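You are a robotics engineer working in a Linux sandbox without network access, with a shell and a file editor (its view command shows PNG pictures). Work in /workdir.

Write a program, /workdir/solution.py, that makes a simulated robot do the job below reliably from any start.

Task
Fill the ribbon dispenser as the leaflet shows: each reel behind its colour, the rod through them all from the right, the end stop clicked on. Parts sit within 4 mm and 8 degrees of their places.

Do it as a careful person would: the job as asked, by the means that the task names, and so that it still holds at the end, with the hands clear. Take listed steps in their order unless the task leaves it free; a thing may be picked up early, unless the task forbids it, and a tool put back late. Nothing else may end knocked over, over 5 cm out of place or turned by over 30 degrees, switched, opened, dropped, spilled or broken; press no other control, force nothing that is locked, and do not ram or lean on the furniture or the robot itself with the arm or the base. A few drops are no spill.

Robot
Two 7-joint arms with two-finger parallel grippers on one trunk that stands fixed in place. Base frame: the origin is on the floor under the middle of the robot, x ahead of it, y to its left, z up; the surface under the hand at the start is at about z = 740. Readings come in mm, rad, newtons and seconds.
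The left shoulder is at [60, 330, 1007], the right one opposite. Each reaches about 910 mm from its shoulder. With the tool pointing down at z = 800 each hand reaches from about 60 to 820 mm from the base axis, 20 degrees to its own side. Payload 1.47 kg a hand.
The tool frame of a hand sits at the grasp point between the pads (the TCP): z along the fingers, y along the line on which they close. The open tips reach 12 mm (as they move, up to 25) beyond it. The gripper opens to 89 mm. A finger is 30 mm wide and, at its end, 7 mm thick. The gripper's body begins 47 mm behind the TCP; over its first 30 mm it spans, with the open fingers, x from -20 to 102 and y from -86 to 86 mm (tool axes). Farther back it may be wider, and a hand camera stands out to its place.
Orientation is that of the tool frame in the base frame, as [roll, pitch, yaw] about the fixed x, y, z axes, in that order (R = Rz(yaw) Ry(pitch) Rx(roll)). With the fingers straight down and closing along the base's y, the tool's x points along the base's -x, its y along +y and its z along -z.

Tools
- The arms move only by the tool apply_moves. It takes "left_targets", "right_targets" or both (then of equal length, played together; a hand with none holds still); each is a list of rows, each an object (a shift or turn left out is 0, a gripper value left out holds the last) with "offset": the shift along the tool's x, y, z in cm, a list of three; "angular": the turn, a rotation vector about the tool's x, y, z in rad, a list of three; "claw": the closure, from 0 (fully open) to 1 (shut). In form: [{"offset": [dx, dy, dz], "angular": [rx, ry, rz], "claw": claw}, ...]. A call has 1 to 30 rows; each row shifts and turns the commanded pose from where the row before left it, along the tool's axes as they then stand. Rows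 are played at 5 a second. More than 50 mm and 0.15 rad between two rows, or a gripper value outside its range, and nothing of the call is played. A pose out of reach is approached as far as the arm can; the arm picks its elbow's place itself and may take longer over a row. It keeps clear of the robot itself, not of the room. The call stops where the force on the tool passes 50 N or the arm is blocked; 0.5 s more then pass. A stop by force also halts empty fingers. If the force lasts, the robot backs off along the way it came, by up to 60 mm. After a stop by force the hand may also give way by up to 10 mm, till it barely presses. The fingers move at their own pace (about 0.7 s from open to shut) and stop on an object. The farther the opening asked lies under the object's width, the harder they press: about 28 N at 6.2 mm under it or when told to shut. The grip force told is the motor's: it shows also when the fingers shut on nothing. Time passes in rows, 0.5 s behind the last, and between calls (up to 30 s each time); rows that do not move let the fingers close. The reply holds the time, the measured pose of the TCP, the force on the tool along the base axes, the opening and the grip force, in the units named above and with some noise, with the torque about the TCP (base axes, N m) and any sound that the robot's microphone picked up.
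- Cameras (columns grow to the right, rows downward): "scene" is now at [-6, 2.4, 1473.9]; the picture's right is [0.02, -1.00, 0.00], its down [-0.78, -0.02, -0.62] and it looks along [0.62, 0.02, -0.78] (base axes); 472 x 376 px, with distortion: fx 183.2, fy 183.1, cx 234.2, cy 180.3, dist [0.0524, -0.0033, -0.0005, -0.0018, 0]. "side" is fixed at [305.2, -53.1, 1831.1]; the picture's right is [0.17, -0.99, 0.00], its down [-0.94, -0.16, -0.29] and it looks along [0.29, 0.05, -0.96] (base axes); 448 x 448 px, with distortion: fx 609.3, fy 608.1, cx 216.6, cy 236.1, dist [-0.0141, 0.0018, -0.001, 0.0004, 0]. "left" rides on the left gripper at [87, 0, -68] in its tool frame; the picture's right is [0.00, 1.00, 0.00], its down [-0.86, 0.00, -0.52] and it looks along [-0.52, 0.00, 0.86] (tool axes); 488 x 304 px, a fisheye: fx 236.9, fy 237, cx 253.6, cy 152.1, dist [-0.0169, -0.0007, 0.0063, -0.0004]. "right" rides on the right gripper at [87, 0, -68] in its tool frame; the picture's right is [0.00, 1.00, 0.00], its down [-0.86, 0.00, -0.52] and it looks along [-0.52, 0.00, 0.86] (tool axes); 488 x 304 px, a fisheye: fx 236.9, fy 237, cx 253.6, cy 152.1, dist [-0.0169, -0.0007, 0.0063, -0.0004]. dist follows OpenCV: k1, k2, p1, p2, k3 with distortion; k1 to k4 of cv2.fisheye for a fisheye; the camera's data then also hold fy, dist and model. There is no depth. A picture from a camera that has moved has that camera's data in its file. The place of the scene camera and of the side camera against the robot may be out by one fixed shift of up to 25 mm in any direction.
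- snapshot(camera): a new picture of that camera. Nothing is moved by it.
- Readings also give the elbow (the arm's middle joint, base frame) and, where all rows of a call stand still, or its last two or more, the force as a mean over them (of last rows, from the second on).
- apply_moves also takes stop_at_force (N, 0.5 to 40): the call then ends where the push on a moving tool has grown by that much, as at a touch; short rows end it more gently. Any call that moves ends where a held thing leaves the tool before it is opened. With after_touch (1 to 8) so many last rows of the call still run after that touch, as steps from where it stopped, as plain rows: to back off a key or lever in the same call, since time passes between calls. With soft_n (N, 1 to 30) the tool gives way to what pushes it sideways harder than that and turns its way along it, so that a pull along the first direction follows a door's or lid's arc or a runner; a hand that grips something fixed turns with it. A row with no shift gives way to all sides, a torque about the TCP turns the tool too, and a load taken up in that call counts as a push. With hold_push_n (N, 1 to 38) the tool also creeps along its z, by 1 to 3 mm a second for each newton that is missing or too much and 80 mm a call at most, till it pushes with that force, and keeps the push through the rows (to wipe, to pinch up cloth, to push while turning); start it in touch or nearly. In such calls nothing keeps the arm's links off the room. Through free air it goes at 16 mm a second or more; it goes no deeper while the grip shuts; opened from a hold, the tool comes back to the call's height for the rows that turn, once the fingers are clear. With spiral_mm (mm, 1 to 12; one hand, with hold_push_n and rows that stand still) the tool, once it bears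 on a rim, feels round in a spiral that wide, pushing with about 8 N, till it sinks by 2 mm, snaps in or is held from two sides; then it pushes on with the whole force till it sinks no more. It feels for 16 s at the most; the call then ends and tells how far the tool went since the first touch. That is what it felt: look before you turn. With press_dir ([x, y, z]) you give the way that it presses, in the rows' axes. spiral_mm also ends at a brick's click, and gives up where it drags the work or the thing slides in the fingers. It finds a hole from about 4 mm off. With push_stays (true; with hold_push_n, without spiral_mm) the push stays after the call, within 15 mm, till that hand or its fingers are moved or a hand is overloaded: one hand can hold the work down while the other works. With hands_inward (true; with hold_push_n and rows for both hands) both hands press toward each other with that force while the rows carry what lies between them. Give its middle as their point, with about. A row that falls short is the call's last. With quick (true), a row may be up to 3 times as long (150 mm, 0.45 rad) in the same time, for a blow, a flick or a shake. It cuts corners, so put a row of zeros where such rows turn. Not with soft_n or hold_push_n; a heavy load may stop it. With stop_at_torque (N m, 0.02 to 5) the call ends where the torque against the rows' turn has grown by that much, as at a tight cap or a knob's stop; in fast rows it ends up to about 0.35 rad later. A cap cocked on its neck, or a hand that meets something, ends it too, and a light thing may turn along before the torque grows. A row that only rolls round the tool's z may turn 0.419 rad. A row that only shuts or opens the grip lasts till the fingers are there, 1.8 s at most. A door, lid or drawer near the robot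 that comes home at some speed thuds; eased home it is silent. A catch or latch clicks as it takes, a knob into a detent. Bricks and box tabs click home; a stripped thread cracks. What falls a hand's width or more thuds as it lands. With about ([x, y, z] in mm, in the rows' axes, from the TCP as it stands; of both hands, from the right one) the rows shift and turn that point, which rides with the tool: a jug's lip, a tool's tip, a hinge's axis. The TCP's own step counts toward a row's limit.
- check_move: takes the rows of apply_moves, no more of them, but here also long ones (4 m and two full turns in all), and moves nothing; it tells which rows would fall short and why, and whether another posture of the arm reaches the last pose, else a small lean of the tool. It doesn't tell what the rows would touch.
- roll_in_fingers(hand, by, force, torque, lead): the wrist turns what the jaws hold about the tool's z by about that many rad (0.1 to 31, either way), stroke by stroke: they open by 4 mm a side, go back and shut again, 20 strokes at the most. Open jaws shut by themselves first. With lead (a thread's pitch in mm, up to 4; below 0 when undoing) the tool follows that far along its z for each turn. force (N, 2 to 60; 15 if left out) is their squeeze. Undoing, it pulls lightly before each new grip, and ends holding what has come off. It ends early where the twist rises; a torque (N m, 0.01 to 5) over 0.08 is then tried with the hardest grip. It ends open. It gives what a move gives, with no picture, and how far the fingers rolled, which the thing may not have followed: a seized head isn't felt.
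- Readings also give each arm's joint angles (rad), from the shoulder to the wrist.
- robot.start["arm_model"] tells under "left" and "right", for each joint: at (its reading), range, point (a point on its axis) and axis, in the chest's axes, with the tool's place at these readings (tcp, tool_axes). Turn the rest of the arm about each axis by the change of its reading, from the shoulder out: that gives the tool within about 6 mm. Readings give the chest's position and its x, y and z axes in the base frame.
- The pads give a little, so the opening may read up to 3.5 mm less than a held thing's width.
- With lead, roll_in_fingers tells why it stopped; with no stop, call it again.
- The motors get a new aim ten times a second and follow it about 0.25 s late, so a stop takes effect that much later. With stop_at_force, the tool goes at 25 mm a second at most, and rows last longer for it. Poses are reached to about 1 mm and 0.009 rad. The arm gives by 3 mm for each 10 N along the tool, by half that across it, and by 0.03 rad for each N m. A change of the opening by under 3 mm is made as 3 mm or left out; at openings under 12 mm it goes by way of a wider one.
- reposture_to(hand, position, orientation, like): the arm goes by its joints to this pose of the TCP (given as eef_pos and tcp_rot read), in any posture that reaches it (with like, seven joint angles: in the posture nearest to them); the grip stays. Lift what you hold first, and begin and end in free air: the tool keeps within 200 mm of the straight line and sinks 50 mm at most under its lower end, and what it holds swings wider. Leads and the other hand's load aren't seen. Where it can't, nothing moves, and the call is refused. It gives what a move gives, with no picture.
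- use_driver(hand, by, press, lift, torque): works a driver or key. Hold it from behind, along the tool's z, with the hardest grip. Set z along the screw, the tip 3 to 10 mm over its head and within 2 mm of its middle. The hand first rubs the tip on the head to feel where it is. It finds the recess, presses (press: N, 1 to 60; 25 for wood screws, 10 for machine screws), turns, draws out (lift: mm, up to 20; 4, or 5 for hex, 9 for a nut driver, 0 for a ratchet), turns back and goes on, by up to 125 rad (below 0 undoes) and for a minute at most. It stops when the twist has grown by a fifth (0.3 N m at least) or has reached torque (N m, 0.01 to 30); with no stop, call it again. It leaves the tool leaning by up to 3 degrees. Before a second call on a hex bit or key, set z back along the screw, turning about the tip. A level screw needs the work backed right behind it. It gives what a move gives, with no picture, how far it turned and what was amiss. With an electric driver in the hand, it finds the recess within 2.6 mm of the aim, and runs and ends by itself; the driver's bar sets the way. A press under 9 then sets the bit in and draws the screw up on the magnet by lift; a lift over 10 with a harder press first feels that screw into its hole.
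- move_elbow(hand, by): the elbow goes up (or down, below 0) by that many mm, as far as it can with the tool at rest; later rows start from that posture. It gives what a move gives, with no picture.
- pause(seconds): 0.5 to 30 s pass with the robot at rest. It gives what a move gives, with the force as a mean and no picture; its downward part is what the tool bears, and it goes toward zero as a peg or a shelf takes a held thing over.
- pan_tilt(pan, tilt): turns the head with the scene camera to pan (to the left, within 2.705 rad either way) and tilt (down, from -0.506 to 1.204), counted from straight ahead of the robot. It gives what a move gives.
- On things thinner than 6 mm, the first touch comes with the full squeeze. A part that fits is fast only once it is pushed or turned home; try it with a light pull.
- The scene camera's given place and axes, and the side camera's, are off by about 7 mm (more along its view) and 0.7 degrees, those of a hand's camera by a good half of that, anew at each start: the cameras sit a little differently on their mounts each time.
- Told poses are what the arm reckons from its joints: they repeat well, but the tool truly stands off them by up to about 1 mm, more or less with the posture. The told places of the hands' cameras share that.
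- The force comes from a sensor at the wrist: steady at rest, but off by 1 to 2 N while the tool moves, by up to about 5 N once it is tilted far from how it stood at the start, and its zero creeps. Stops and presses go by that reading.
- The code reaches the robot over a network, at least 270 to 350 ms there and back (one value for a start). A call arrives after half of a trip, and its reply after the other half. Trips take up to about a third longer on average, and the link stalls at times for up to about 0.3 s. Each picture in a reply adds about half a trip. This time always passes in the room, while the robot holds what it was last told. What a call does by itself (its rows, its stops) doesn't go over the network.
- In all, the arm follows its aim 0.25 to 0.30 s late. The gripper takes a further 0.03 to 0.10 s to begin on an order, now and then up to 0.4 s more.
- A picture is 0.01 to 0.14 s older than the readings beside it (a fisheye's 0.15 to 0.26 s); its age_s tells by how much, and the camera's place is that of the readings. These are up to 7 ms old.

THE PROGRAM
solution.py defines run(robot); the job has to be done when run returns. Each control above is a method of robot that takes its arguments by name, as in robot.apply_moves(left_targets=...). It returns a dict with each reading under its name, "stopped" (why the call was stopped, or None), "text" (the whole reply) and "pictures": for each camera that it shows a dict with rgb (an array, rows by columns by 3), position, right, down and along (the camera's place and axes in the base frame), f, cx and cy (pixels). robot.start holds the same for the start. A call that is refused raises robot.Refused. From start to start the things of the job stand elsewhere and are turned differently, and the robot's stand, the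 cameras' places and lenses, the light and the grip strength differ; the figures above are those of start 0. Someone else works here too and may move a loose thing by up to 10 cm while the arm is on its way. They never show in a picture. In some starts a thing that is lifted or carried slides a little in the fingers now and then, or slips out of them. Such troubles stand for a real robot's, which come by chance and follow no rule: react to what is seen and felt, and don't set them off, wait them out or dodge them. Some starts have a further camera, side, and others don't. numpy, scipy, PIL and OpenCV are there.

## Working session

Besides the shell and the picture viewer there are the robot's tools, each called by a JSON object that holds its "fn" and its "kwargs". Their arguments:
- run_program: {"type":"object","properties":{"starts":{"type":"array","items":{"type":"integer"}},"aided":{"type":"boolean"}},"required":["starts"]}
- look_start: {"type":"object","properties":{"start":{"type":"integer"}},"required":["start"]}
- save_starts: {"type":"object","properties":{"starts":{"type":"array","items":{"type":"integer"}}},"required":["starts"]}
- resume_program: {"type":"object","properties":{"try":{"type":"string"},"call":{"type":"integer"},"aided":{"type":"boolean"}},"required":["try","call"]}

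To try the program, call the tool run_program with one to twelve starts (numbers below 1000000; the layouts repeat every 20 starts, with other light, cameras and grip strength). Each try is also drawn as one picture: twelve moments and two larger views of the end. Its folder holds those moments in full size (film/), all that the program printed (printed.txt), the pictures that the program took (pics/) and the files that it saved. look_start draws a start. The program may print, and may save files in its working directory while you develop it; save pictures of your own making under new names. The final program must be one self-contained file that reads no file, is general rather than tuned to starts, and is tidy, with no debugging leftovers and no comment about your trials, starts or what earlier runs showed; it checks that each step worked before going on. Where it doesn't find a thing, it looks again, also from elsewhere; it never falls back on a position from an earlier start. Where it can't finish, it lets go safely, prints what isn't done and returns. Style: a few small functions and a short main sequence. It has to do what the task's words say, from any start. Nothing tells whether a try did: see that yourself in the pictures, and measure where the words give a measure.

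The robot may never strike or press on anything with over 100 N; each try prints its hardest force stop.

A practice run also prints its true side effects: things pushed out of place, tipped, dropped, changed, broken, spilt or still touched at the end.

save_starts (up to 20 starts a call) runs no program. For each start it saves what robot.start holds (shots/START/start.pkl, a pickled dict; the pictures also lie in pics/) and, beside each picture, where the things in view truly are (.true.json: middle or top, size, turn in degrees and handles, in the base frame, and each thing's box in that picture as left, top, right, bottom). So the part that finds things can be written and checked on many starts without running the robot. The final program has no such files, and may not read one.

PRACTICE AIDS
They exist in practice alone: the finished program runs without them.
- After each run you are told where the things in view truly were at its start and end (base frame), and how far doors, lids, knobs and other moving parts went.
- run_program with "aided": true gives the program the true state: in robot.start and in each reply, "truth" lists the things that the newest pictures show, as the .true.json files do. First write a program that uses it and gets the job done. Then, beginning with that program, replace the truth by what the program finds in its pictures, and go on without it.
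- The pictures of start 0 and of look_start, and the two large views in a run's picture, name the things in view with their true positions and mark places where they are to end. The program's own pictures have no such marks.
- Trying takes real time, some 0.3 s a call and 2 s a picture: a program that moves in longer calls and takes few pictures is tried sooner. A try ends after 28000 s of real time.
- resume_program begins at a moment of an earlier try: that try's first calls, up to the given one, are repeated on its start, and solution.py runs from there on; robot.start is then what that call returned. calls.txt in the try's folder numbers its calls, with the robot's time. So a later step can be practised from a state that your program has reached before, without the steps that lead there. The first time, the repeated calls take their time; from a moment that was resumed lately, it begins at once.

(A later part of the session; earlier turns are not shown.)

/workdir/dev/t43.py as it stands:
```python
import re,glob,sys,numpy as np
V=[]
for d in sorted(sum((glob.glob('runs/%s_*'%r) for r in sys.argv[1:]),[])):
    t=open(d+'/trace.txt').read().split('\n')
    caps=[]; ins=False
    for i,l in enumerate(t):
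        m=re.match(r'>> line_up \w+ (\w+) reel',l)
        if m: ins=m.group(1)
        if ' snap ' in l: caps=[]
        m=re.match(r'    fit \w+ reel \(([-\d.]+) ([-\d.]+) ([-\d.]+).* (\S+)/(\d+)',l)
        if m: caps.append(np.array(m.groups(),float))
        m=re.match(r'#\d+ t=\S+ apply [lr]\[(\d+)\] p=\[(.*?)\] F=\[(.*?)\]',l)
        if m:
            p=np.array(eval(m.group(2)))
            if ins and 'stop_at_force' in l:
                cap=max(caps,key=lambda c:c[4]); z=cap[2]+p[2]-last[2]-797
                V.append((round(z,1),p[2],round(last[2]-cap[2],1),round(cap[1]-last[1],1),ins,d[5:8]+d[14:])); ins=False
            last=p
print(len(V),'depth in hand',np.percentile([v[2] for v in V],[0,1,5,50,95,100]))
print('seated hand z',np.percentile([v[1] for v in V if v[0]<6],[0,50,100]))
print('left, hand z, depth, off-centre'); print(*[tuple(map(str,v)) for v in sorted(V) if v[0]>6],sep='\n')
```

{"fn": "run_program", "kwargs": {"starts": [135,138,144,145,146,147,148,149,150,152,153,156], "aided": true}}

```text
start 135: the program ran to its end; ended at 511 s after 264 calls; force stops 0; side effects: none; picture: runs/028_start135/film.png
truly, at the start (base frame, mm): ribbon dispenser middle [666.0, 118.0, 780.0], turned 41.0 degrees; pink satin reel middle [712.0, 435.0, 775.0], turned 64.0 degrees; yellow satin reel middle [687.0, 385.0, 775.0], turned 64.0 degrees; red satin reel middle [663.0, 336.0, 775.0], turned 64.0 degrees; purple satin reel middle [707.0, -64.0, 775.0], turned 101.0 degrees; green satin reel middle [718.0, -118.0, 775.0], turned 101.0 degrees; blue satin reel middle [728.0, -172.0, 775.0], turned 101.0 degrees; dispenser rod middle [626.0, -176.0, 768.0], turned -2.0 degrees; end stop middle [527.0, 267.0, 759.0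], turned -165.0 degrees; notions box middle [430.0, -572.0, 800.0], turned 180.0 degrees; cap rest middle [528.0, 267.0, 746.0], turned -74.0 degrees; tissue paper pack middle [695.0, -510.0, 752.0], turned -93.0 degrees; reel holder middle [687.0, 385.0, 746.0], turned -116.0 degrees
truly, at the end (base frame, mm): ribbon dispenser middle [509.0, 15.0, 780.0], turned -90.0 degrees; pink satin reel middle [516.0, 55.0, 798.0], turned -180.0 degrees; yellow satin reel middle [516.0, 28.0, 798.0], turned -180.0 degrees; red satin reel middle [516.0, 81.0, 798.0], turned 0.0 degrees; purple satin reel middle [516.0, -50.0, 798.0], turned -180.0 degrees; green satin reel middle [516.0, 2.0, 798.0], turned -180.0 degrees; blue satin reel middle [516.0, -24.0, 798.0], turned -180.0 degrees; dispenser rod middle [516.0, 9.0, 799.0], turned 0.0 degrees; end stop middle [516.0, 114.0, 799.0], turned -180.0 degrees; cap rest middle [526.0, 266.0, 746.0], turned -74.0 degrees; notions box middle [430.0, -572.0, 800.0], turned 180.0 degrees; reel holder middle [688.0, 385.0, 746.0], turned -116.0 degrees; rod rest middle [625.0, -170.0, 755.0], turned -92.0 degrees; tissue paper pack middle [695.0, -510.0, 752.0], turned -93.0 degrees; reel holder middle [716.0, -118.0, 746.0], turned -79.0 degrees
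The dispenser is filled.

start 138: the program ran to its end; ended at 636 s after 334 calls; force stops 0; side effects: none; picture: runs/028_start138/film.png
truly, at the start (base frame, mm): ribbon dispenser middle [637.0, -5.0, 780.0], turned 131.0 degrees; pink satin reel middle [646.0, 321.0, 775.0], turned 113.0 degrees; yellow satin reel middle [668.0, 270.0, 775.0], turned 113.0 degrees; red satin reel middle [689.0, 219.0, 775.0], turned 113.0 degrees; purple satin reel middle [682.0, -176.0, 775.0], turned 109.0 degrees; green satin reel middle [700.0, -227.0, 775.0], turned 109.0 degrees; blue satin reel middle [719.0, -279.0, 775.0], turned 110.0 degrees; dispenser rod middle [461.0, -129.0, 768.0], turned -3.0 degrees; end stop middle [430.0, 87.0, 759.0], turned 164.0 degrees; notions box middle [380.0, -672.0, 800.0], turned -180.0 degrees; cap rest middle [431.0, 87.0, 746.0], turned -105.0 degrees; reel holder middle [668.0, 270.0, 746.0], turned -67.0 degrees; rod rest middle [461.0, -123.0, 755.0], turned -93.0 degrees
truly, at the end (base frame, mm): ribbon dispenser middle [581.0, -15.0, 780.0], turned -90.0 degrees; pink satin reel middle [588.0, 25.0, 798.0], turned -180.0 degrees; yellow satin reel middle [588.0, -1.0, 798.0], turned -180.0 degrees; red satin reel middle [588.0, 51.0, 798.0], turned -180.0 degrees; purple satin reel middle [588.0, -79.0, 798.0], turned -180.0 degrees; green satin reel middle [588.0, -27.0, 798.0], turned -180.0 degrees; blue satin reel middle [588.0, -54.0, 798.0], turned -180.0 degrees; dispenser rod middle [588.0, -21.0, 799.0], turned 0.0 degrees; end stop middle [588.0, 84.0, 799.0], turned -180.0 degrees; reel holder middle [668.0, 270.0, 746.0], turned -67.0 degrees; rod rest middle [461.0, -123.0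, 755.0], turned -94.0 degrees; reel holder middle [701.0, -227.0, 746.0], turned -70.0 degrees; cap rest middle [430.0, 87.0, 746.0], turned -105.0 degrees; paper bag pack middle [645.0, 610.0, 755.0], turned -88.0 degrees; tissue paper pack middle [645.0, -610.0, 752.0], turned -93.0 degrees; notions box middle [380.0, -672.0, 800.0], turned -180.0 degrees
Trouble: the dispenser did not arrive.
Trouble: the dispenser did not arrive.
The dispenser is filled.

start 144: the program ran to its end; ended at 519 s after 275 calls; force stops 0; side effects: none; picture: runs/028_start144/film.png
truly, at the start (base frame, mm): ribbon dispenser middle [579.0, 29.0, 780.0], turned 92.0 degrees; pink satin reel middle [719.0, 332.0, 775.0], turned 93.0 degrees; yellow satin reel middle [723.0, 277.0, 775.0], turned 93.0 degrees; red satin reel middle [726.0, 222.0, 775.0], turned 93.0 degrees; purple satin reel middle [661.0, -261.0, 775.0], turned 69.0 degrees; green satin reel middle [641.0, -312.0, 775.0], turned 69.0 degrees; blue satin reel middle [622.0, -363.0, 775.0], turned 69.0 degrees; dispenser rod middle [449.0, -142.0, 768.0], turned -18.0 degrees; end stop middle [518.0, 218.0, 759.0], turned -179.0 degrees; notions box middle [380.0, 672.0, 800.0], turned 0.0 degrees; rod rest middle [450.0, -137.0, 755.0], turned -108.0 degrees; paper bag pack middle [645.0, 610.0, 755.0], turned -88.0 degrees; reel holder middle [641.0, -312.0, 746.0], turned -111.0 degrees
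truly, at the end (base frame, mm): ribbon dispenser middle [592.0, 28.0, 780.0], turned -89.0 degrees; pink satin reel middle [599.0, 66.0, 798.0], turned -179.0 degrees; yellow satin reel middle [599.0, 40.0, 798.0], turned -179.0 degrees; red satin reel middle [599.0, 93.0, 798.0], turned -179.0 degrees; purple satin reel middle [600.0, -37.0, 798.0], turned 1.0 degrees; green satin reel middle [600.0, 15.0, 798.0], turned 1.0 degrees; blue satin reel middle [600.0, -10.0, 798.0], turned 1.0 degrees; dispenser rod middle [599.0, 22.0, 799.0], turned 1.0 degrees; end stop middle [598.0, 127.0, 799.0], turned -179.0 degrees; cap rest middle [519.0, 218.0, 746.0], turned -89.0 degrees; reel holder middle [642.0, -312.0, 746.0], turned -111.0 degrees; rod rest middle [450.0, -137.0, 755.0], turned -107.0 degrees; reel holder middle [725.0, 277.0, 746.0], turned -86.0 degrees; paper bag pack middle [645.0, 610.0, 755.0], turned -88.0 degrees; tissue paper pack middle [645.0, -610.0, 752.0], turned -93.0 degrees; notions box middle [380.0, -672.0, 800.0], turned 180.0 degrees
The dispenser is filled.

start 145: the program ran to its end; ended at 566 s after 289 calls; force stops 0; side effects: none; picture: runs/028_start145/film.png
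truly, at the start (base frame, mm): ribbon dispenser middle [605.0, 76.0, 780.0], turned -38.0 degrees; pink satin reel middle [641.0, 349.0, 775.0], turned 82.0 degrees; yellow satin reel middle [633.0, 294.0, 775.0], turned 82.0 degrees; red satin reel middle [625.0, 240.0, 775.0], turned 82.0 degrees; purple satin reel middle [607.0, -80.0, 775.0], turned 82.0 degrees; green satin reel middle [600.0, -135.0, 775.0], turned 82.0 degrees; blue satin reel middle [593.0, -189.0, 775.0], turned 83.0 degrees; dispenser rod middle [392.0, -156.0, 768.0], turned 26.0 degrees; end stop middle [427.0, 265.0, 759.0], turned 149.0 degrees; rod rest middle [389.0, -151.0, 755.0], turned -64.0 degrees; reel holder middle [600.0, -135.0, 746.0], turned -98.0 degrees; cap rest middle [427.0, 264.0, 746.0], turned -120.0 degrees; reel holder middle [633.0, 294.0, 746.0], turned -98.0 degrees
truly, at the end (base frame, mm): ribbon dispenser middle [497.0, 27.0, 780.0], turned -90.0 degrees; pink satin reel middle [504.0, 67.0, 798.0], turned -180.0 degrees; yellow satin reel middle [504.0, 41.0, 798.0], turned 0.0 degrees; red satin reel middle [504.0, 93.0, 798.0], turned -180.0 degrees; purple satin reel middle [505.0, -38.0, 798.0], turned 0.0 degrees; green satin reel middle [504.0, 15.0, 798.0], turned 0.0 degrees; blue satin reel middle [505.0, -13.0, 798.0], turned -180.0 degrees; dispenser rod middle [504.0, 21.0, 799.0], turned 0.0 degrees; end stop middle [503.0, 126.0, 799.0], turned -180.0 degrees; cap rest middle [427.0, 265.0, 746.0], turned -120.0 degrees; reel holder middle [635.0, 294.0, 746.0], turned -98.0 degrees; rod rest middle [389.0, -151.0, 755.0], turned -64.0 degrees; reel holder middle [602.0, -135.0, 746.0], turned -98.0 degrees; tissue paper pack middle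 [595.0, -560.0, 752.0], turned -93.0 degrees; notions box middle [330.0, -622.0, 800.0], turned -180.0 degrees; paper bag pack middle [595.0, 660.0, 755.0], turned -88.0 degrees
The dispenser is filled.

start 146: the program ran to its end; ended at 502 s after 273 calls; force stops 0; side effects: none; picture: runs/028_start146/film.png
truly, at the start (base frame, mm): ribbon dispenser middle [484.0, -43.0, 780.0], turned 66.0 degrees; pink satin reel middle [566.0, 235.0, 775.0], turned 87.0 degrees; yellow satin reel middle [563.0, 181.0, 775.0], turned 87.0 degrees; red satin reel middle [561.0, 126.0, 775.0], turned 87.0 degrees; purple satin reel middle [531.0, -316.0, 775.0], turned 90.0 degrees; green satin reel middle [531.0, -371.0, 775.0], turned 90.0 degrees; blue satin reel middle [530.0, -426.0, 775.0], turned 90.0 degrees; dispenser rod middle [425.0, -339.0, 768.0], turned 6.0 degrees; end stop middle [461.0, 156.0, 759.0], turned -146.0 degrees; reel holder middle [531.0, -371.0, 746.0], turned -90.0 degrees; cap rest middle [462.0, 156.0, 746.0], turned -55.0 degrees; rod rest middle [423.0, -333.0, 755.0], turned -84.0 degrees; reel holder middle [563.0, 181.0, 746.0], turned -93.0 degrees; leaflet middle [800.0, -105.0, 873.0], turned -99.0 degrees; tissue paper pack middle [595.0, -660.0, 752.0], turned -93.0 degrees
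truly, at the end (base frame, mm): ribbon dispenser middle [485.0, -35.0, 780.0], turned -89.0 degrees; pink satin reel middle [492.0, 4.0, 798.0], turned 1.0 degrees; yellow satin reel middle [492.0, -22.0, 798.0], turned -179.0 degrees; red satin reel middle [492.0, 29.0, 798.0], turned -179.0 degrees; purple satin reel middle [493.0, -101.0, 798.0], turned 1.0 degrees; green satin reel middle [492.0, -48.0, 798.0], turned -179.0 degrees; blue satin reel middle [492.0, -73.0, 798.0], turned 1.0 degrees; dispenser rod middle [492.0, -41.0, 799.0], turned 1.0 degrees; end stop middle [490.0, 64.0, 799.0], turned -179.0 degrees; reel holder middle [529.0, -371.0, 746.0], turned -90.0 degrees; rod rest middle [423.0, -333.0, 755.0], turned -84.0 degrees; reel holder middle [563.0, 181.0, 746.0], turned -93.0 degrees; cap rest middle [461.0, 156.0, 746.0], turned -55.0 degrees; paper bag pack middle [595.0, 560.0, 755.0], turned -88.0 degrees; notions box middle [330.0, 622.0, 800.0], turned 0.0 degrees; tissue paper pack middle [595.0, -660.0, 752.0], turned -93.0 degrees
The dispenser is filled.

start 147: the program ran to its end; ended at 525 s after 280 calls; force stops 0; side effects: none; picture: runs/028_start147/film.png
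truly, at the start (base frame, mm): ribbon dispenser middle [633.0, -4.0, 780.0], turned -103.0 degrees; pink satin reel middle [696.0, 341.0, 775.0], turned 108.0 degrees; yellow satin reel middle [713.0, 289.0, 775.0], turned 109.0 degrees; red satin reel middle [731.0, 237.0, 775.0], turned 109.0 degrees; purple satin reel middle [708.0, -182.0, 775.0], turned 102.0 degrees; green satin reel middle [719.0, -236.0, 775.0], turned 102.0 degrees; blue satin reel middle [731.0, -290.0, 775.0], turned 102.0 degrees; dispenser rod middle [589.0, -310.0, 768.0], turned 7.0 degrees; end stop middle [513.0, 138.0, 759.0], turned 161.0 degrees; rod rest middle [587.0, -304.0, 755.0], turned -83.0 degrees; notions box middle [430.0, 672.0, 800.0], turned 0.0 degrees; reel holder middle [719.0, -236.0, 746.0], turned -78.0 degrees; cap rest middle [514.0, 138.0, 746.0], turned -108.0 degrees
truly, at the end (base frame, mm): ribbon dispenser middle [520.0, -2.0, 780.0], turned -90.0 degrees; pink satin reel middle [527.0, 36.0, 798.0], turned 180.0 degrees; yellow satin reel middle [527.0, 10.0, 798.0], turned 180.0 degrees; red satin reel middle [527.0, 62.0, 798.0], turned 180.0 degrees; purple satin reel middle [527.0, -67.0, 798.0], turned 180.0 degrees; green satin reel middle [527.0, -14.0, 798.0], turned 180.0 degrees; blue satin reel middle [527.0, -41.0, 798.0], turned 180.0 degrees; dispenser rod middle [527.0, -8.0, 799.0], turned 0.0 degrees; end stop middle [526.0, 97.0, 799.0], turned -180.0 degrees; rod rest middle [587.0, -304.0, 755.0], turned -83.0 degrees; cap rest middle [512.0, 139.0, 746.0], turned -108.0 degrees; reel holder middle [712.0, 289.0, 746.0], turned -71.0 degrees; reel holder middle [720.0, -236.0, 746.0], turned -78.0 degrees; notions box middle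 [430.0, 672.0, 800.0], turned 0.0 degrees; notions box middle [430.0, -672.0, 800.0], turned 180.0 degrees; paper bag pack middle [695.0, 610.0, 755.0], turned -88.0 degrees
The dispenser is filled.

start 148: the program ran to its end; ended at 486 s after 261 calls; force stops 0; side effects: none; picture: runs/028_start148/film.png
truly, at the start (base frame, mm): ribbon dispenser middle [522.0, 72.0, 780.0], turned -112.0 degrees; pink satin reel middle [549.0, 335.0, 775.0], turned 102.0 degrees; yellow satin reel middle [561.0, 281.0, 775.0], turned 102.0 degrees; red satin reel middle [572.0, 228.0, 775.0], turned 102.0 degrees; purple satin reel middle [674.0, -203.0, 775.0], turned 54.0 degrees; green satin reel middle [642.0, -247.0, 775.0], turned 54.0 degrees; blue satin reel middle [610.0, -292.0, 775.0], turned 54.0 degrees; dispenser rod middle [473.0, -162.0, 768.0], turned 20.0 degrees; end stop middle [357.0, 133.0, 759.0], turned -178.0 degrees; notions box middle [330.0, -622.0, 800.0], turned 180.0 degrees; cap rest middle [357.0, 133.0, 746.0], turned -87.0 degrees; tissue paper pack middle [595.0, -560.0, 752.0], turned -93.0 degrees; reel holder middle [561.0, 281.0, 746.0], turned -78.0 degrees; leaflet middle [738.0, 185.0, 873.0], turned -88.0 degrees
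truly, at the end (base frame, mm): ribbon dispenser middle [523.0, 72.0, 780.0], turned -112.0 degrees; pink satin reel middle [545.0, 107.0, 798.0], turned -22.0 degrees; yellow satin reel middle [535.0, 83.0, 798.0], turned -22.0 degrees; red satin reel middle [554.0, 131.0, 798.0], turned -22.0 degrees; purple satin reel middle [506.0, 9.0, 798.0], turned 158.0 degrees; green satin reel middle [525.0, 58.0, 798.0], turned -22.0 degrees; blue satin reel middle [515.0, 32.0, 798.0], turned -22.0 degrees; dispenser rod middle [528.0, 64.0, 799.0], turned -22.0 degrees; end stop middle [566.0, 162.0, 799.0], turned 158.0 degrees; reel holder middle [563.0, 282.0, 746.0], turned -78.0 degrees; reel holder middle [643.0, -248.0, 746.0], turned -126.0 degrees; rod rest middle [470.0, -157.0, 755.0], turned -70.0 degrees; leaflet middle [738.0, 185.0, 873.0], turned -88.0 degrees; tissue paper pack middle [595.0, -560.0, 752.0], turned -93.0 degrees; cap rest middle [357.0, 133.0, 746.0], turned -87.0 degrees; notions box middle [330.0, -622.0, 800.0], turned 180.0 degrees
The dispenser is filled.

start 149: the program ran to its end; ended at 507 s after 263 calls; force stops 0; side effects: none; picture: runs/028_start149/film.png
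truly, at the start (base frame, mm): ribbon dispenser middle [525.0, 52.0, 780.0], turned -179.0 degrees; pink satin reel middle [607.0, 302.0, 775.0], turned 116.0 degrees; yellow satin reel middle [631.0, 252.0, 775.0], turned 116.0 degrees; red satin reel middle [655.0, 203.0, 775.0], turned 116.0 degrees; purple satin reel middle [698.0, -236.0, 775.0], turned 123.0 degrees; green satin reel middle [728.0, -282.0, 775.0], turned 123.0 degrees; blue satin reel middle [758.0, -328.0, 775.0], turned 123.0 degrees; dispenser rod middle [522.0, -225.0, 768.0], turned 27.0 degrees; end stop middle [407.0, 183.0, 759.0], turned 161.0 degrees; rod rest middle [519.0, -220.0, 755.0], turned -63.0 degrees; reel holder middle [728.0, -282.0, 746.0], turned -57.0 degrees; cap rest middle [407.0, 183.0, 746.0], turned -108.0 degrees; reel holder middle [631.0, 252.0, 746.0], turned -64.0 degrees; tissue paper pack middle [645.0, -610.0, 752.0], turned -93.0 degrees
truly, at the end (base frame, mm): ribbon dispenser middle [508.0, 24.0, 780.0], turned -90.0 degrees; pink satin reel middle [516.0, 64.0, 798.0], turned 180.0 degrees; yellow satin reel middle [516.0, 38.0, 798.0], turned 180.0 degrees; red satin reel middle [515.0, 89.0, 798.0], turned 0.0 degrees; purple satin reel middle [516.0, -41.0, 798.0], turned -180.0 degrees; green satin reel middle [516.0, 12.0, 798.0], turned -180.0 degrees; blue satin reel middle [515.0, -14.0, 798.0], turned -180.0 degrees; dispenser rod middle [516.0, 18.0, 799.0], turned 0.0 degrees; end stop middle [516.0, 123.0, 799.0], turned -180.0 degrees; rod rest middle [519.0, -220.0, 755.0], turned -63.0 degrees; reel holder middle [630.0, 252.0, 746.0], turned -64.0 degrees; cap rest middle [406.0, 183.0, 746.0], turned -108.0 degrees; reel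 holder middle [727.0, -282.0, 746.0], turned -57.0 degrees; paper bag pack middle [645.0, 610.0, 755.0], turned -88.0 degrees; tissue paper pack middle [645.0, -610.0, 752.0], turned -93.0 degrees; notions box middle [380.0, 672.0, 800.0], turned 0.0 degrees
The dispenser is filled.

start 150: the program ran to its end; ended at 585 s after 302 calls; force stops 0; side effects: none; picture: runs/028_start150/film.png
truly, at the start (base frame, mm): ribbon dispenser middle [660.0, -18.0, 780.0], turned -144.0 degrees; pink satin reel middle [689.0, 296.0, 775.0], turned 112.0 degrees; yellow satin reel middle [710.0, 245.0, 775.0], turned 112.0 degrees; red satin reel middle [731.0, 194.0, 775.0], turned 113.0 degrees; purple satin reel middle [581.0, -194.0, 775.0], turned 91.0 degrees; green satin reel middle [582.0, -249.0, 775.0], turned 91.0 degrees; blue satin reel middle [582.0, -304.0, 775.0], turned 91.0 degrees; dispenser rod middle [466.0, -264.0, 768.0], turned -11.0 degrees; end stop middle [465.0, 177.0, 759.0], turned -163.0 degrees; notions box middle [380.0, 672.0, 800.0], turned 0.0 degrees; rod rest middle [467.0, -258.0, 755.0], turned -101.0 degrees; reel holder middle [582.0, -249.0, 746.0], turned -89.0 degrees; paper bag pack middle [645.0, 610.0, 755.0], turned -88.0 degrees; cap rest middle [465.0, 177.0, 746.0], turned -72.0 degrees
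truly, at the end (base frame, mm): ribbon dispenser middle [520.0, 7.0, 780.0], turned -90.0 degrees; pink satin reel middle [528.0, 46.0, 798.0], turned 180.0 degrees; yellow satin reel middle [527.0, 19.0, 798.0], turned 180.0 degrees; red satin reel middle [527.0, 70.0, 798.0], turned 180.0 degrees; purple satin reel middle [527.0, -58.0, 798.0], turned 180.0 degrees; green satin reel middle [527.0, -6.0, 798.0], turned 0.0 degrees; blue satin reel middle [527.0, -33.0, 798.0], turned 0.0 degrees; dispenser rod middle [527.0, 1.0, 799.0], turned 0.0 degrees; end stop middle [528.0, 106.0, 799.0], turned 180.0 degrees; rod rest middle [467.0, -259.0, 755.0], turned -101.0 degrees; reel holder middle [583.0, -249.0, 746.0], turned -89.0 degrees; cap rest middle [465.0, 177.0, 746.0], turned -72.0 degrees; reel holder middle [713.0, 246.0, 746.0], turned -67.0 degrees; paper bag pack middle [645.0, 610.0, 755.0], turned -88.0 degrees; tissue paper pack middle [645.0, -610.0, 752.0], turned -93.0 degrees; notions box middle [380.0, 672.0, 800.0], turned 0.0 degrees
Trouble: the dispenser did not arrive.
The dispenser is filled.

start 152: the program ran to its end; ended at 510 s after 267 calls; force stops 0; side effects: none; picture: runs/028_start152/film.png
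truly, at the start (base frame, mm): ribbon dispenser middle [569.0, 55.0, 780.0], turned 9.0 degrees; pink satin reel middle [685.0, 390.0, 775.0], turned 79.0 degrees; yellow satin reel middle [674.0, 336.0, 775.0], turned 79.0 degrees; red satin reel middle [664.0, 282.0, 775.0], turned 79.0 degrees; purple satin reel middle [723.0, -100.0, 775.0], turned 61.0 degrees; green satin reel middle [697.0, -148.0, 775.0], turned 61.0 degrees; blue satin reel middle [671.0, -197.0, 775.0], turned 62.0 degrees; dispenser rod middle [467.0, -225.0, 768.0], turned -29.0 degrees; end stop middle [566.0, 287.0, 759.0], turned 153.0 degrees; rod rest middle [469.0, -219.0, 755.0], turned -119.0 degrees; notions box middle [380.0, 722.0, 800.0], turned 0.0 degrees; reel holder middle [697.0, -148.0, 746.0], turned -119.0 degrees
truly, at the end (base frame, mm): ribbon dispenser middle [508.0, 15.0, 780.0], turned -90.0 degrees; pink satin reel middle [516.0, 52.0, 798.0], turned -180.0 degrees; yellow satin reel middle [516.0, 27.0, 798.0], turned 0.0 degrees; red satin reel middle [515.0, 80.0, 798.0], turned -180.0 degrees; purple satin reel middle [516.0, -50.0, 798.0], turned -180.0 degrees; green satin reel middle [516.0, 2.0, 798.0], turned -180.0 degrees; blue satin reel middle [516.0, -23.0, 798.0], turned -180.0 degrees; dispenser rod middle [515.0, 9.0, 799.0], turned 0.0 degrees; end stop middle [515.0, 114.0, 799.0], turned -180.0 degrees; cap rest middle [566.0, 287.0, 746.0], turned -116.0 degrees; rod rest middle [469.0, -219.0, 755.0], turned -119.0 degrees; reel holder middle [673.0, 336.0, 746.0], turned -101.0 degrees; tissue paper pack middle [645.0, -560.0, 752.0], turned -93.0 degrees; notions box middle [380.0, -622.0, 800.0], turned 180.0 degrees; reel holder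 middle [696.0, -148.0, 746.0], turned -119.0 degrees; paper bag pack middle [645.0, 660.0, 755.0], turned -88.0 degrees
The dispenser is filled.

start 153: the program ran to its end; ended at 508 s after 272 calls; force stops 0; side effects: none; picture: runs/028_start153/film.png
truly, at the start (base frame, mm): ribbon dispenser middle [609.0, 43.0, 780.0], turned -33.0 degrees; pink satin reel middle [644.0, 340.0, 775.0], turned 73.0 degrees; yellow satin reel middle [628.0, 287.0, 775.0], turned 73.0 degrees; red satin reel middle [612.0, 235.0, 775.0], turned 74.0 degrees; purple satin reel middle [645.0, -239.0, 775.0], turned 87.0 degrees; green satin reel middle [642.0, -294.0, 775.0], turned 87.0 degrees; blue satin reel middle [640.0, -349.0, 775.0], turned 87.0 degrees; dispenser rod middle [534.0, -223.0, 768.0], turned 3.0 degrees; end stop middle [435.0, 79.0, 759.0], turned -141.0 degrees; cap rest middle [435.0, 79.0, 746.0], turned -51.0 degrees; rod rest middle [533.0, -217.0, 755.0], turned -87.0 degrees; reel holder middle [628.0, 287.0, 746.0], turned -107.0 degrees; reel holder middle [642.0, -294.0, 746.0], turned -93.0 degrees
truly, at the end (base frame, mm): ribbon dispenser middle [568.0, 21.0, 780.0], turned -90.0 degrees; pink satin reel middle [575.0, 59.0, 798.0], turned 0.0 degrees; yellow satin reel middle [575.0, 34.0, 798.0], turned -180.0 degrees; red satin reel middle [575.0, 87.0, 798.0], turned 171.0 degrees; purple satin reel middle [575.0, -44.0, 798.0], turned 0.0 degrees; green satin reel middle [575.0, 8.0, 798.0], turned -180.0 degrees; blue satin reel middle [575.0, -18.0, 798.0], turned 0.0 degrees; dispenser rod middle [575.0, 15.0, 799.0], turned 0.0 degrees; end stop middle [574.0, 120.0, 799.0], turned -180.0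 degrees; rod rest middle [533.0, -217.0, 755.0], turned -87.0 degrees; reel holder middle [627.0, 287.0, 746.0], turned -107.0 degrees; reel holder middle [642.0, -294.0, 746.0], turned -93.0 degrees; cap rest middle [434.0, 78.0, 746.0], turned -51.0 degrees; paper bag pack middle [645.0, 610.0, 755.0], turned -88.0 degrees; tissue paper pack middle [645.0, -610.0, 752.0], turned -93.0 degrees; notions box middle [380.0, 672.0, 800.0], turned 0.0 degrees
The dispenser is filled.

start 156: the program ran to its end; ended at 511 s after 273 calls; force stops 0; side effects: none; picture: runs/028_start156/film.png
truly, at the start (base frame, mm): ribbon dispenser middle [546.0, -88.0, 780.0], turned 155.0 degrees; pink satin reel middle [614.0, 239.0, 775.0], turned 90.0 degrees; yellow satin reel middle [615.0, 184.0, 775.0], turned 91.0 degrees; red satin reel middle [615.0, 129.0, 775.0], turned 91.0 degrees; purple satin reel middle [773.0, -271.0, 775.0], turned 57.0 degrees; green satin reel middle [743.0, -317.0, 775.0], turned 57.0 degrees; blue satin reel middle [712.0, -363.0, 775.0], turned 57.0 degrees; dispenser rod middle [463.0, -319.0, 768.0], turned 33.0 degrees; end stop middle [449.0, 140.0, 759.0], turned -167.0 degrees; notions box middle [380.0, 622.0, 800.0], turned 0.0 degrees; rod rest middle [460.0, -315.0, 755.0], turned -57.0 degrees; reel holder middle [743.0, -317.0, 746.0], turned -123.0 degrees; paper bag pack middle [645.0, 560.0, 755.0], turned -88.0 degrees
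truly, at the end (base frame, mm): ribbon dispenser middle [496.0, -9.0, 780.0], turned -90.0 degrees; pink satin reel middle [503.0, 32.0, 798.0], turned 0.0 degrees; yellow satin reel middle [503.0, 6.0, 798.0], turned 0.0 degrees; red satin reel middle [503.0, 58.0, 798.0], turned 0.0 degrees; purple satin reel middle [503.0, -72.0, 798.0], turned 180.0 degrees; green satin reel middle [503.0, -20.0, 798.0], turned 180.0 degrees; blue satin reel middle [503.0, -47.0, 798.0], turned 180.0 degrees; dispenser rod middle [503.0, -14.0, 799.0], turned 0.0 degrees; end stop middle [503.0, 91.0, 799.0], turned 180.0 degrees; rod rest middle [459.0, -315.0, 755.0], turned -57.0 degrees; reel holder middle [613.0, 184.0, 746.0], turned -89.0 degrees; cap rest middle [449.0, 140.0, 746.0], turned -77.0 degrees; reel holder middle [742.0, -316.0, 746.0], turned -123.0 degrees; paper bag pack middle [645.0, 560.0, 755.0], turned -88.0 degrees; notions box middle [380.0, 622.0, 800.0], turned 0.0 degrees; tissue paper pack middle [645.0, -660.0, 752.0], turned -93.0 degrees
The dispenser is filled.
```

```bash
cd /workdir; python3 dev/t44.py 028 | cut -c1-170; python3 dev/t43.py 028 | tr -d "'"; python3 dev/t40.py 027 028 2>/dev/null | awk '{print $1,$2,$3,NF>9?"RETRY":""}' | sort -k2 | sed -n '1,3p;/RETRY/p'; grep ">> " runs/028_start145/trace.txt | awk '{print $2}' | sort | uniq -c | tr -s ' \n' ' '; echo; grep -h "left the tool" runs/028_*/trace.txt | cut -c1-110
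```

```text
survey vs close (15) 11 median 7.94 [(12.22, '028_138'), (11.41, '028_147'), (11.41, '028_152'), (10.82, '028_153'), (10.05, '028_149')]
survey yaw (5) 11 median 0.15 [(0.45, '028_135'), (0.31, '028_150'), (0.23, '028_156'), (0.21, '028_147'), (0.17, '028_138')]
mount err (2.5) 24 median 0.43 [(0.96, '028_138'), (0.55, '028_135'), (0.55, '028_149'), (0.53, '028_148'), (0.51, '028_146')]
mount shift 24 median 5.40 [(11.96, '028_138'), (10.35, '028_135'), (10.29, '028_147'), (10.11, '028_148'), (7.29, '028_149')]
('reach_for', 'dispenser') 56 median 0.91 [(0.0, '028_150'), (0.56, '028_149'), (0.64, '028_138'), (0.65, '028_138'), (0.65, '028_144')]
('inspect', 'dispenser') 169 median 0.97 [(0.91, '028_135'), (0.91, '028_138'), (0.91, '028_148'), (0.91, '028_153'), (0.92, '028_135')]
('reach_for', 'reel') 217 median 0.88 [(0.69, '028_146'), (0.7, '028_149'), (0.71, '028_144'), (0.71, '028_147'), (0.71, '028_150')]
('line_up', 'reel') 147 median 0.82 [(0.71, '028_144'), (0.71, '028_153'), (0.71, '028_153'), (0.72, '028_144'), (0.72, '028_145')]
('reach_for', 'rod') 36 median 0.73 [(0.55, '028_152'), (0.56, '028_152'), (0.65, '028_135'), (0.66, '028_152'), (0.66, '028_156')]
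('sight_rod', 'dispenser') 13 median 1.00 [(1.0, '028_135'), (1.0, '028_138'), (1.0, '028_144'), (1.0, '028_145'), (1.0, '028_146')]
('sight_rod', 'rod') 13 median 0.76 [(0.72, '028_148'), (0.75, '028_147'), (0.75, '028_147'), (0.75, '028_152'), (0.76, '028_145')]
('reach_for', 'stop') 36 median 1.00 [(0.7, '028_135'), (0.82, '028_152'), (0.89, '028_145'), (0.89, '028_153'), (0.89, '028_153')]
('line_up', 'stop') 30 median 0.92 [(0.73, '028_150'), (0.77, '028_150'), (0.82, '028_147'), (0.85, '028_144'), (0.85, '028_150')]
calls 12 median 273.00 [(334.0, '028_138'), (302.0, '028_150'), (289.0, '028_145'), (280.0, '028_147'), (275.0, '028_144')]
sight_rod 12 median 1.00 [(2.0, '028_147'), (1.0, '028_135'), (1.0, '028_138'), (1.0, '028_144'), (1.0, '028_145')]
survey 12 median 1.00 [(3.0, '028_138'), (2.0, '028_150'), (1.0, '028_135'), (1.0, '028_144'), (1.0, '028_145')]
back_up row lo 36 median 18.00 [(17.0, '028_135'), (17.0, '028_145'), (17.0, '028_146'), (17.0, '028_146'), (17.0, '028_149')]
back_up row hi 36 median 18.00 [(20.0, '028_152'), (19.0, '028_138'), (19.0, '028_138'), (19.0, '028_148'), (19.0, '028_148')]
72 depth in hand [ 6.4    7.181 10.005 13.5   14.3   15.3  ]
seated hand z [805.5 812.2 814.3]
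left, hand z, depth, off-centre
(11.5, 822.2, 13.7, -0.7, green, 028144)
(11.7, 822.5, 13.8, -0.7, green, 028156)
(11.7, 823.0, 14.3, -0.5, green, 028147)
(12.0, 822.5, 13.5, -0.5, green, 028152)
 3 back_up 2 calibrate 1 cap 1 carry 3 fill 9 find 16 inspect 8 line_up 6 load 7 park 1 parking_places 1 pass_cheek 8 pick_up 1 plan_carry 3 push_rod 9 reach_for 1 sight_rod 1 slide_stop_on 1 squeeze 1 steer_rod 1 survey 1 thread 
#25 t=51.1 apply l[30] p=[635.8, -3.0, 811.8] F=[-0.2, 0.2, 0.0] w=0.0 g=14.5  stopped in row 6 (left hand): t
#52 t=102.0 apply l[30] p=[633.2, -6.0, 811.9] F=[-2.1, 1.3, 4.0] w=0.0 g=22.0  stopped in row 6 (left hand): 
#26 t=51.8 apply r[30] p=[586.6, -12.2, 812.1] F=[0.0, 0.0, -0.1] w=0.0 g=21.0  stopped in row 9 (right hand):awk: cmd. line:1: {print $1,$2,$3,NF>9?"RETRY":""}
awk: cmd. line:1:                     ^ syntax error
```

```bash
cd /workdir && cat dev/build.sh && python3 dev/t40.py 027 028 2>&1 | tail -40
```

```text
#!/bin/bash
cd /workdir; cat dev/p_geo.py dev/p_see.py dev/p_hand.py dev/p_task.py > solution.py
[ "$1" = final ] || cat dev/logwrap.py >> solution.py
python3 -m pyflakes solution.py 2>/dev/null; python3 -c "import ast;ast.parse(open('solution.py').read())"
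027_start134 est=-98.8 true=-99.6 went=22.6 n=[53, 13] ['row 11']
027_start135
027_start136 est=-98.8 true=-100.3 went=23.3 n=[50, 51] ['row 11']
027_start137 est=-98.8 true=-100.0 went=24.1 n=[53, 7] ['row 11']
027_start138 est=-99.6 true=-98.8 went=22.5 n=[46, 46] ['row 11']
027_start139 est=-98.5 true=-99.7 went=23.6 n=[55, 8] ['row 11']
027_start140 est=-98.9 true=-100.1 went=23.8 n=[48, 49] ['row 11']
027_start142 est=-98.4 true=-99.6 went=23.4 n=[47, 47] ['row 11']
027_start143 est=-100.1 true=-99.7 went=21.8 n=[45, 47] ['row 10']
027_start151 est=-99.7 true=-101.2 went=21.4 n=[52, 14] ['row 10']
027_start154 est=-98.4 true=-98.9 went=23.0 n=[39, 39] ['row 10']
027_start155 est=-99.0 true=-100.0 went=22.4 n=[44, 8] ['row 11']
028_start135 est=-98.5 true=-100.6 went=23.9 n=[52, 51] ['row 11']
028_start138 est=-99.9 true=-98.7 went=22.5 n=[48, 48] ['row 11']
028_start144 est=-98.7 true=-98.8 went=22.4 n=[45, 8] ['row 11']
028_start145 est=-104.5 true=-105.5 went=17.1 n=[51, 11] ['row 8'] est=-98.5 true=-99.0 went=23.5 n=[54, 10] ['row 11']
028_start146 est=-98.6 true=-101.0 went=23.1 n=[51, 11] ['row 11']
028_start147 est=-98.4 true=-99.4 went=23.0 n=[50, 7] ['row 11']
028_start148 est=-98.3 true=-100.3 went=23.8 n=[54, 10] ['row 11']
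028_start149 est=-98.5 true=-100.2 went=23.3 n=[50, 12] ['row 11']
028_start150 est=-99.3 true=-100.2 went=22.5 n=[44, 29] ['row 10']
028_start152 est=-98.7 true=-99.6 went=22.7 n=[48, 10] ['row 10']
028_start153 est=-98.9 true=-100.4 went=22.6 n=[55, 11] ['row 11']
028_start156 est=-99.6 true=-100.4 went=22.1 n=[49, 12] ['row 10']
```

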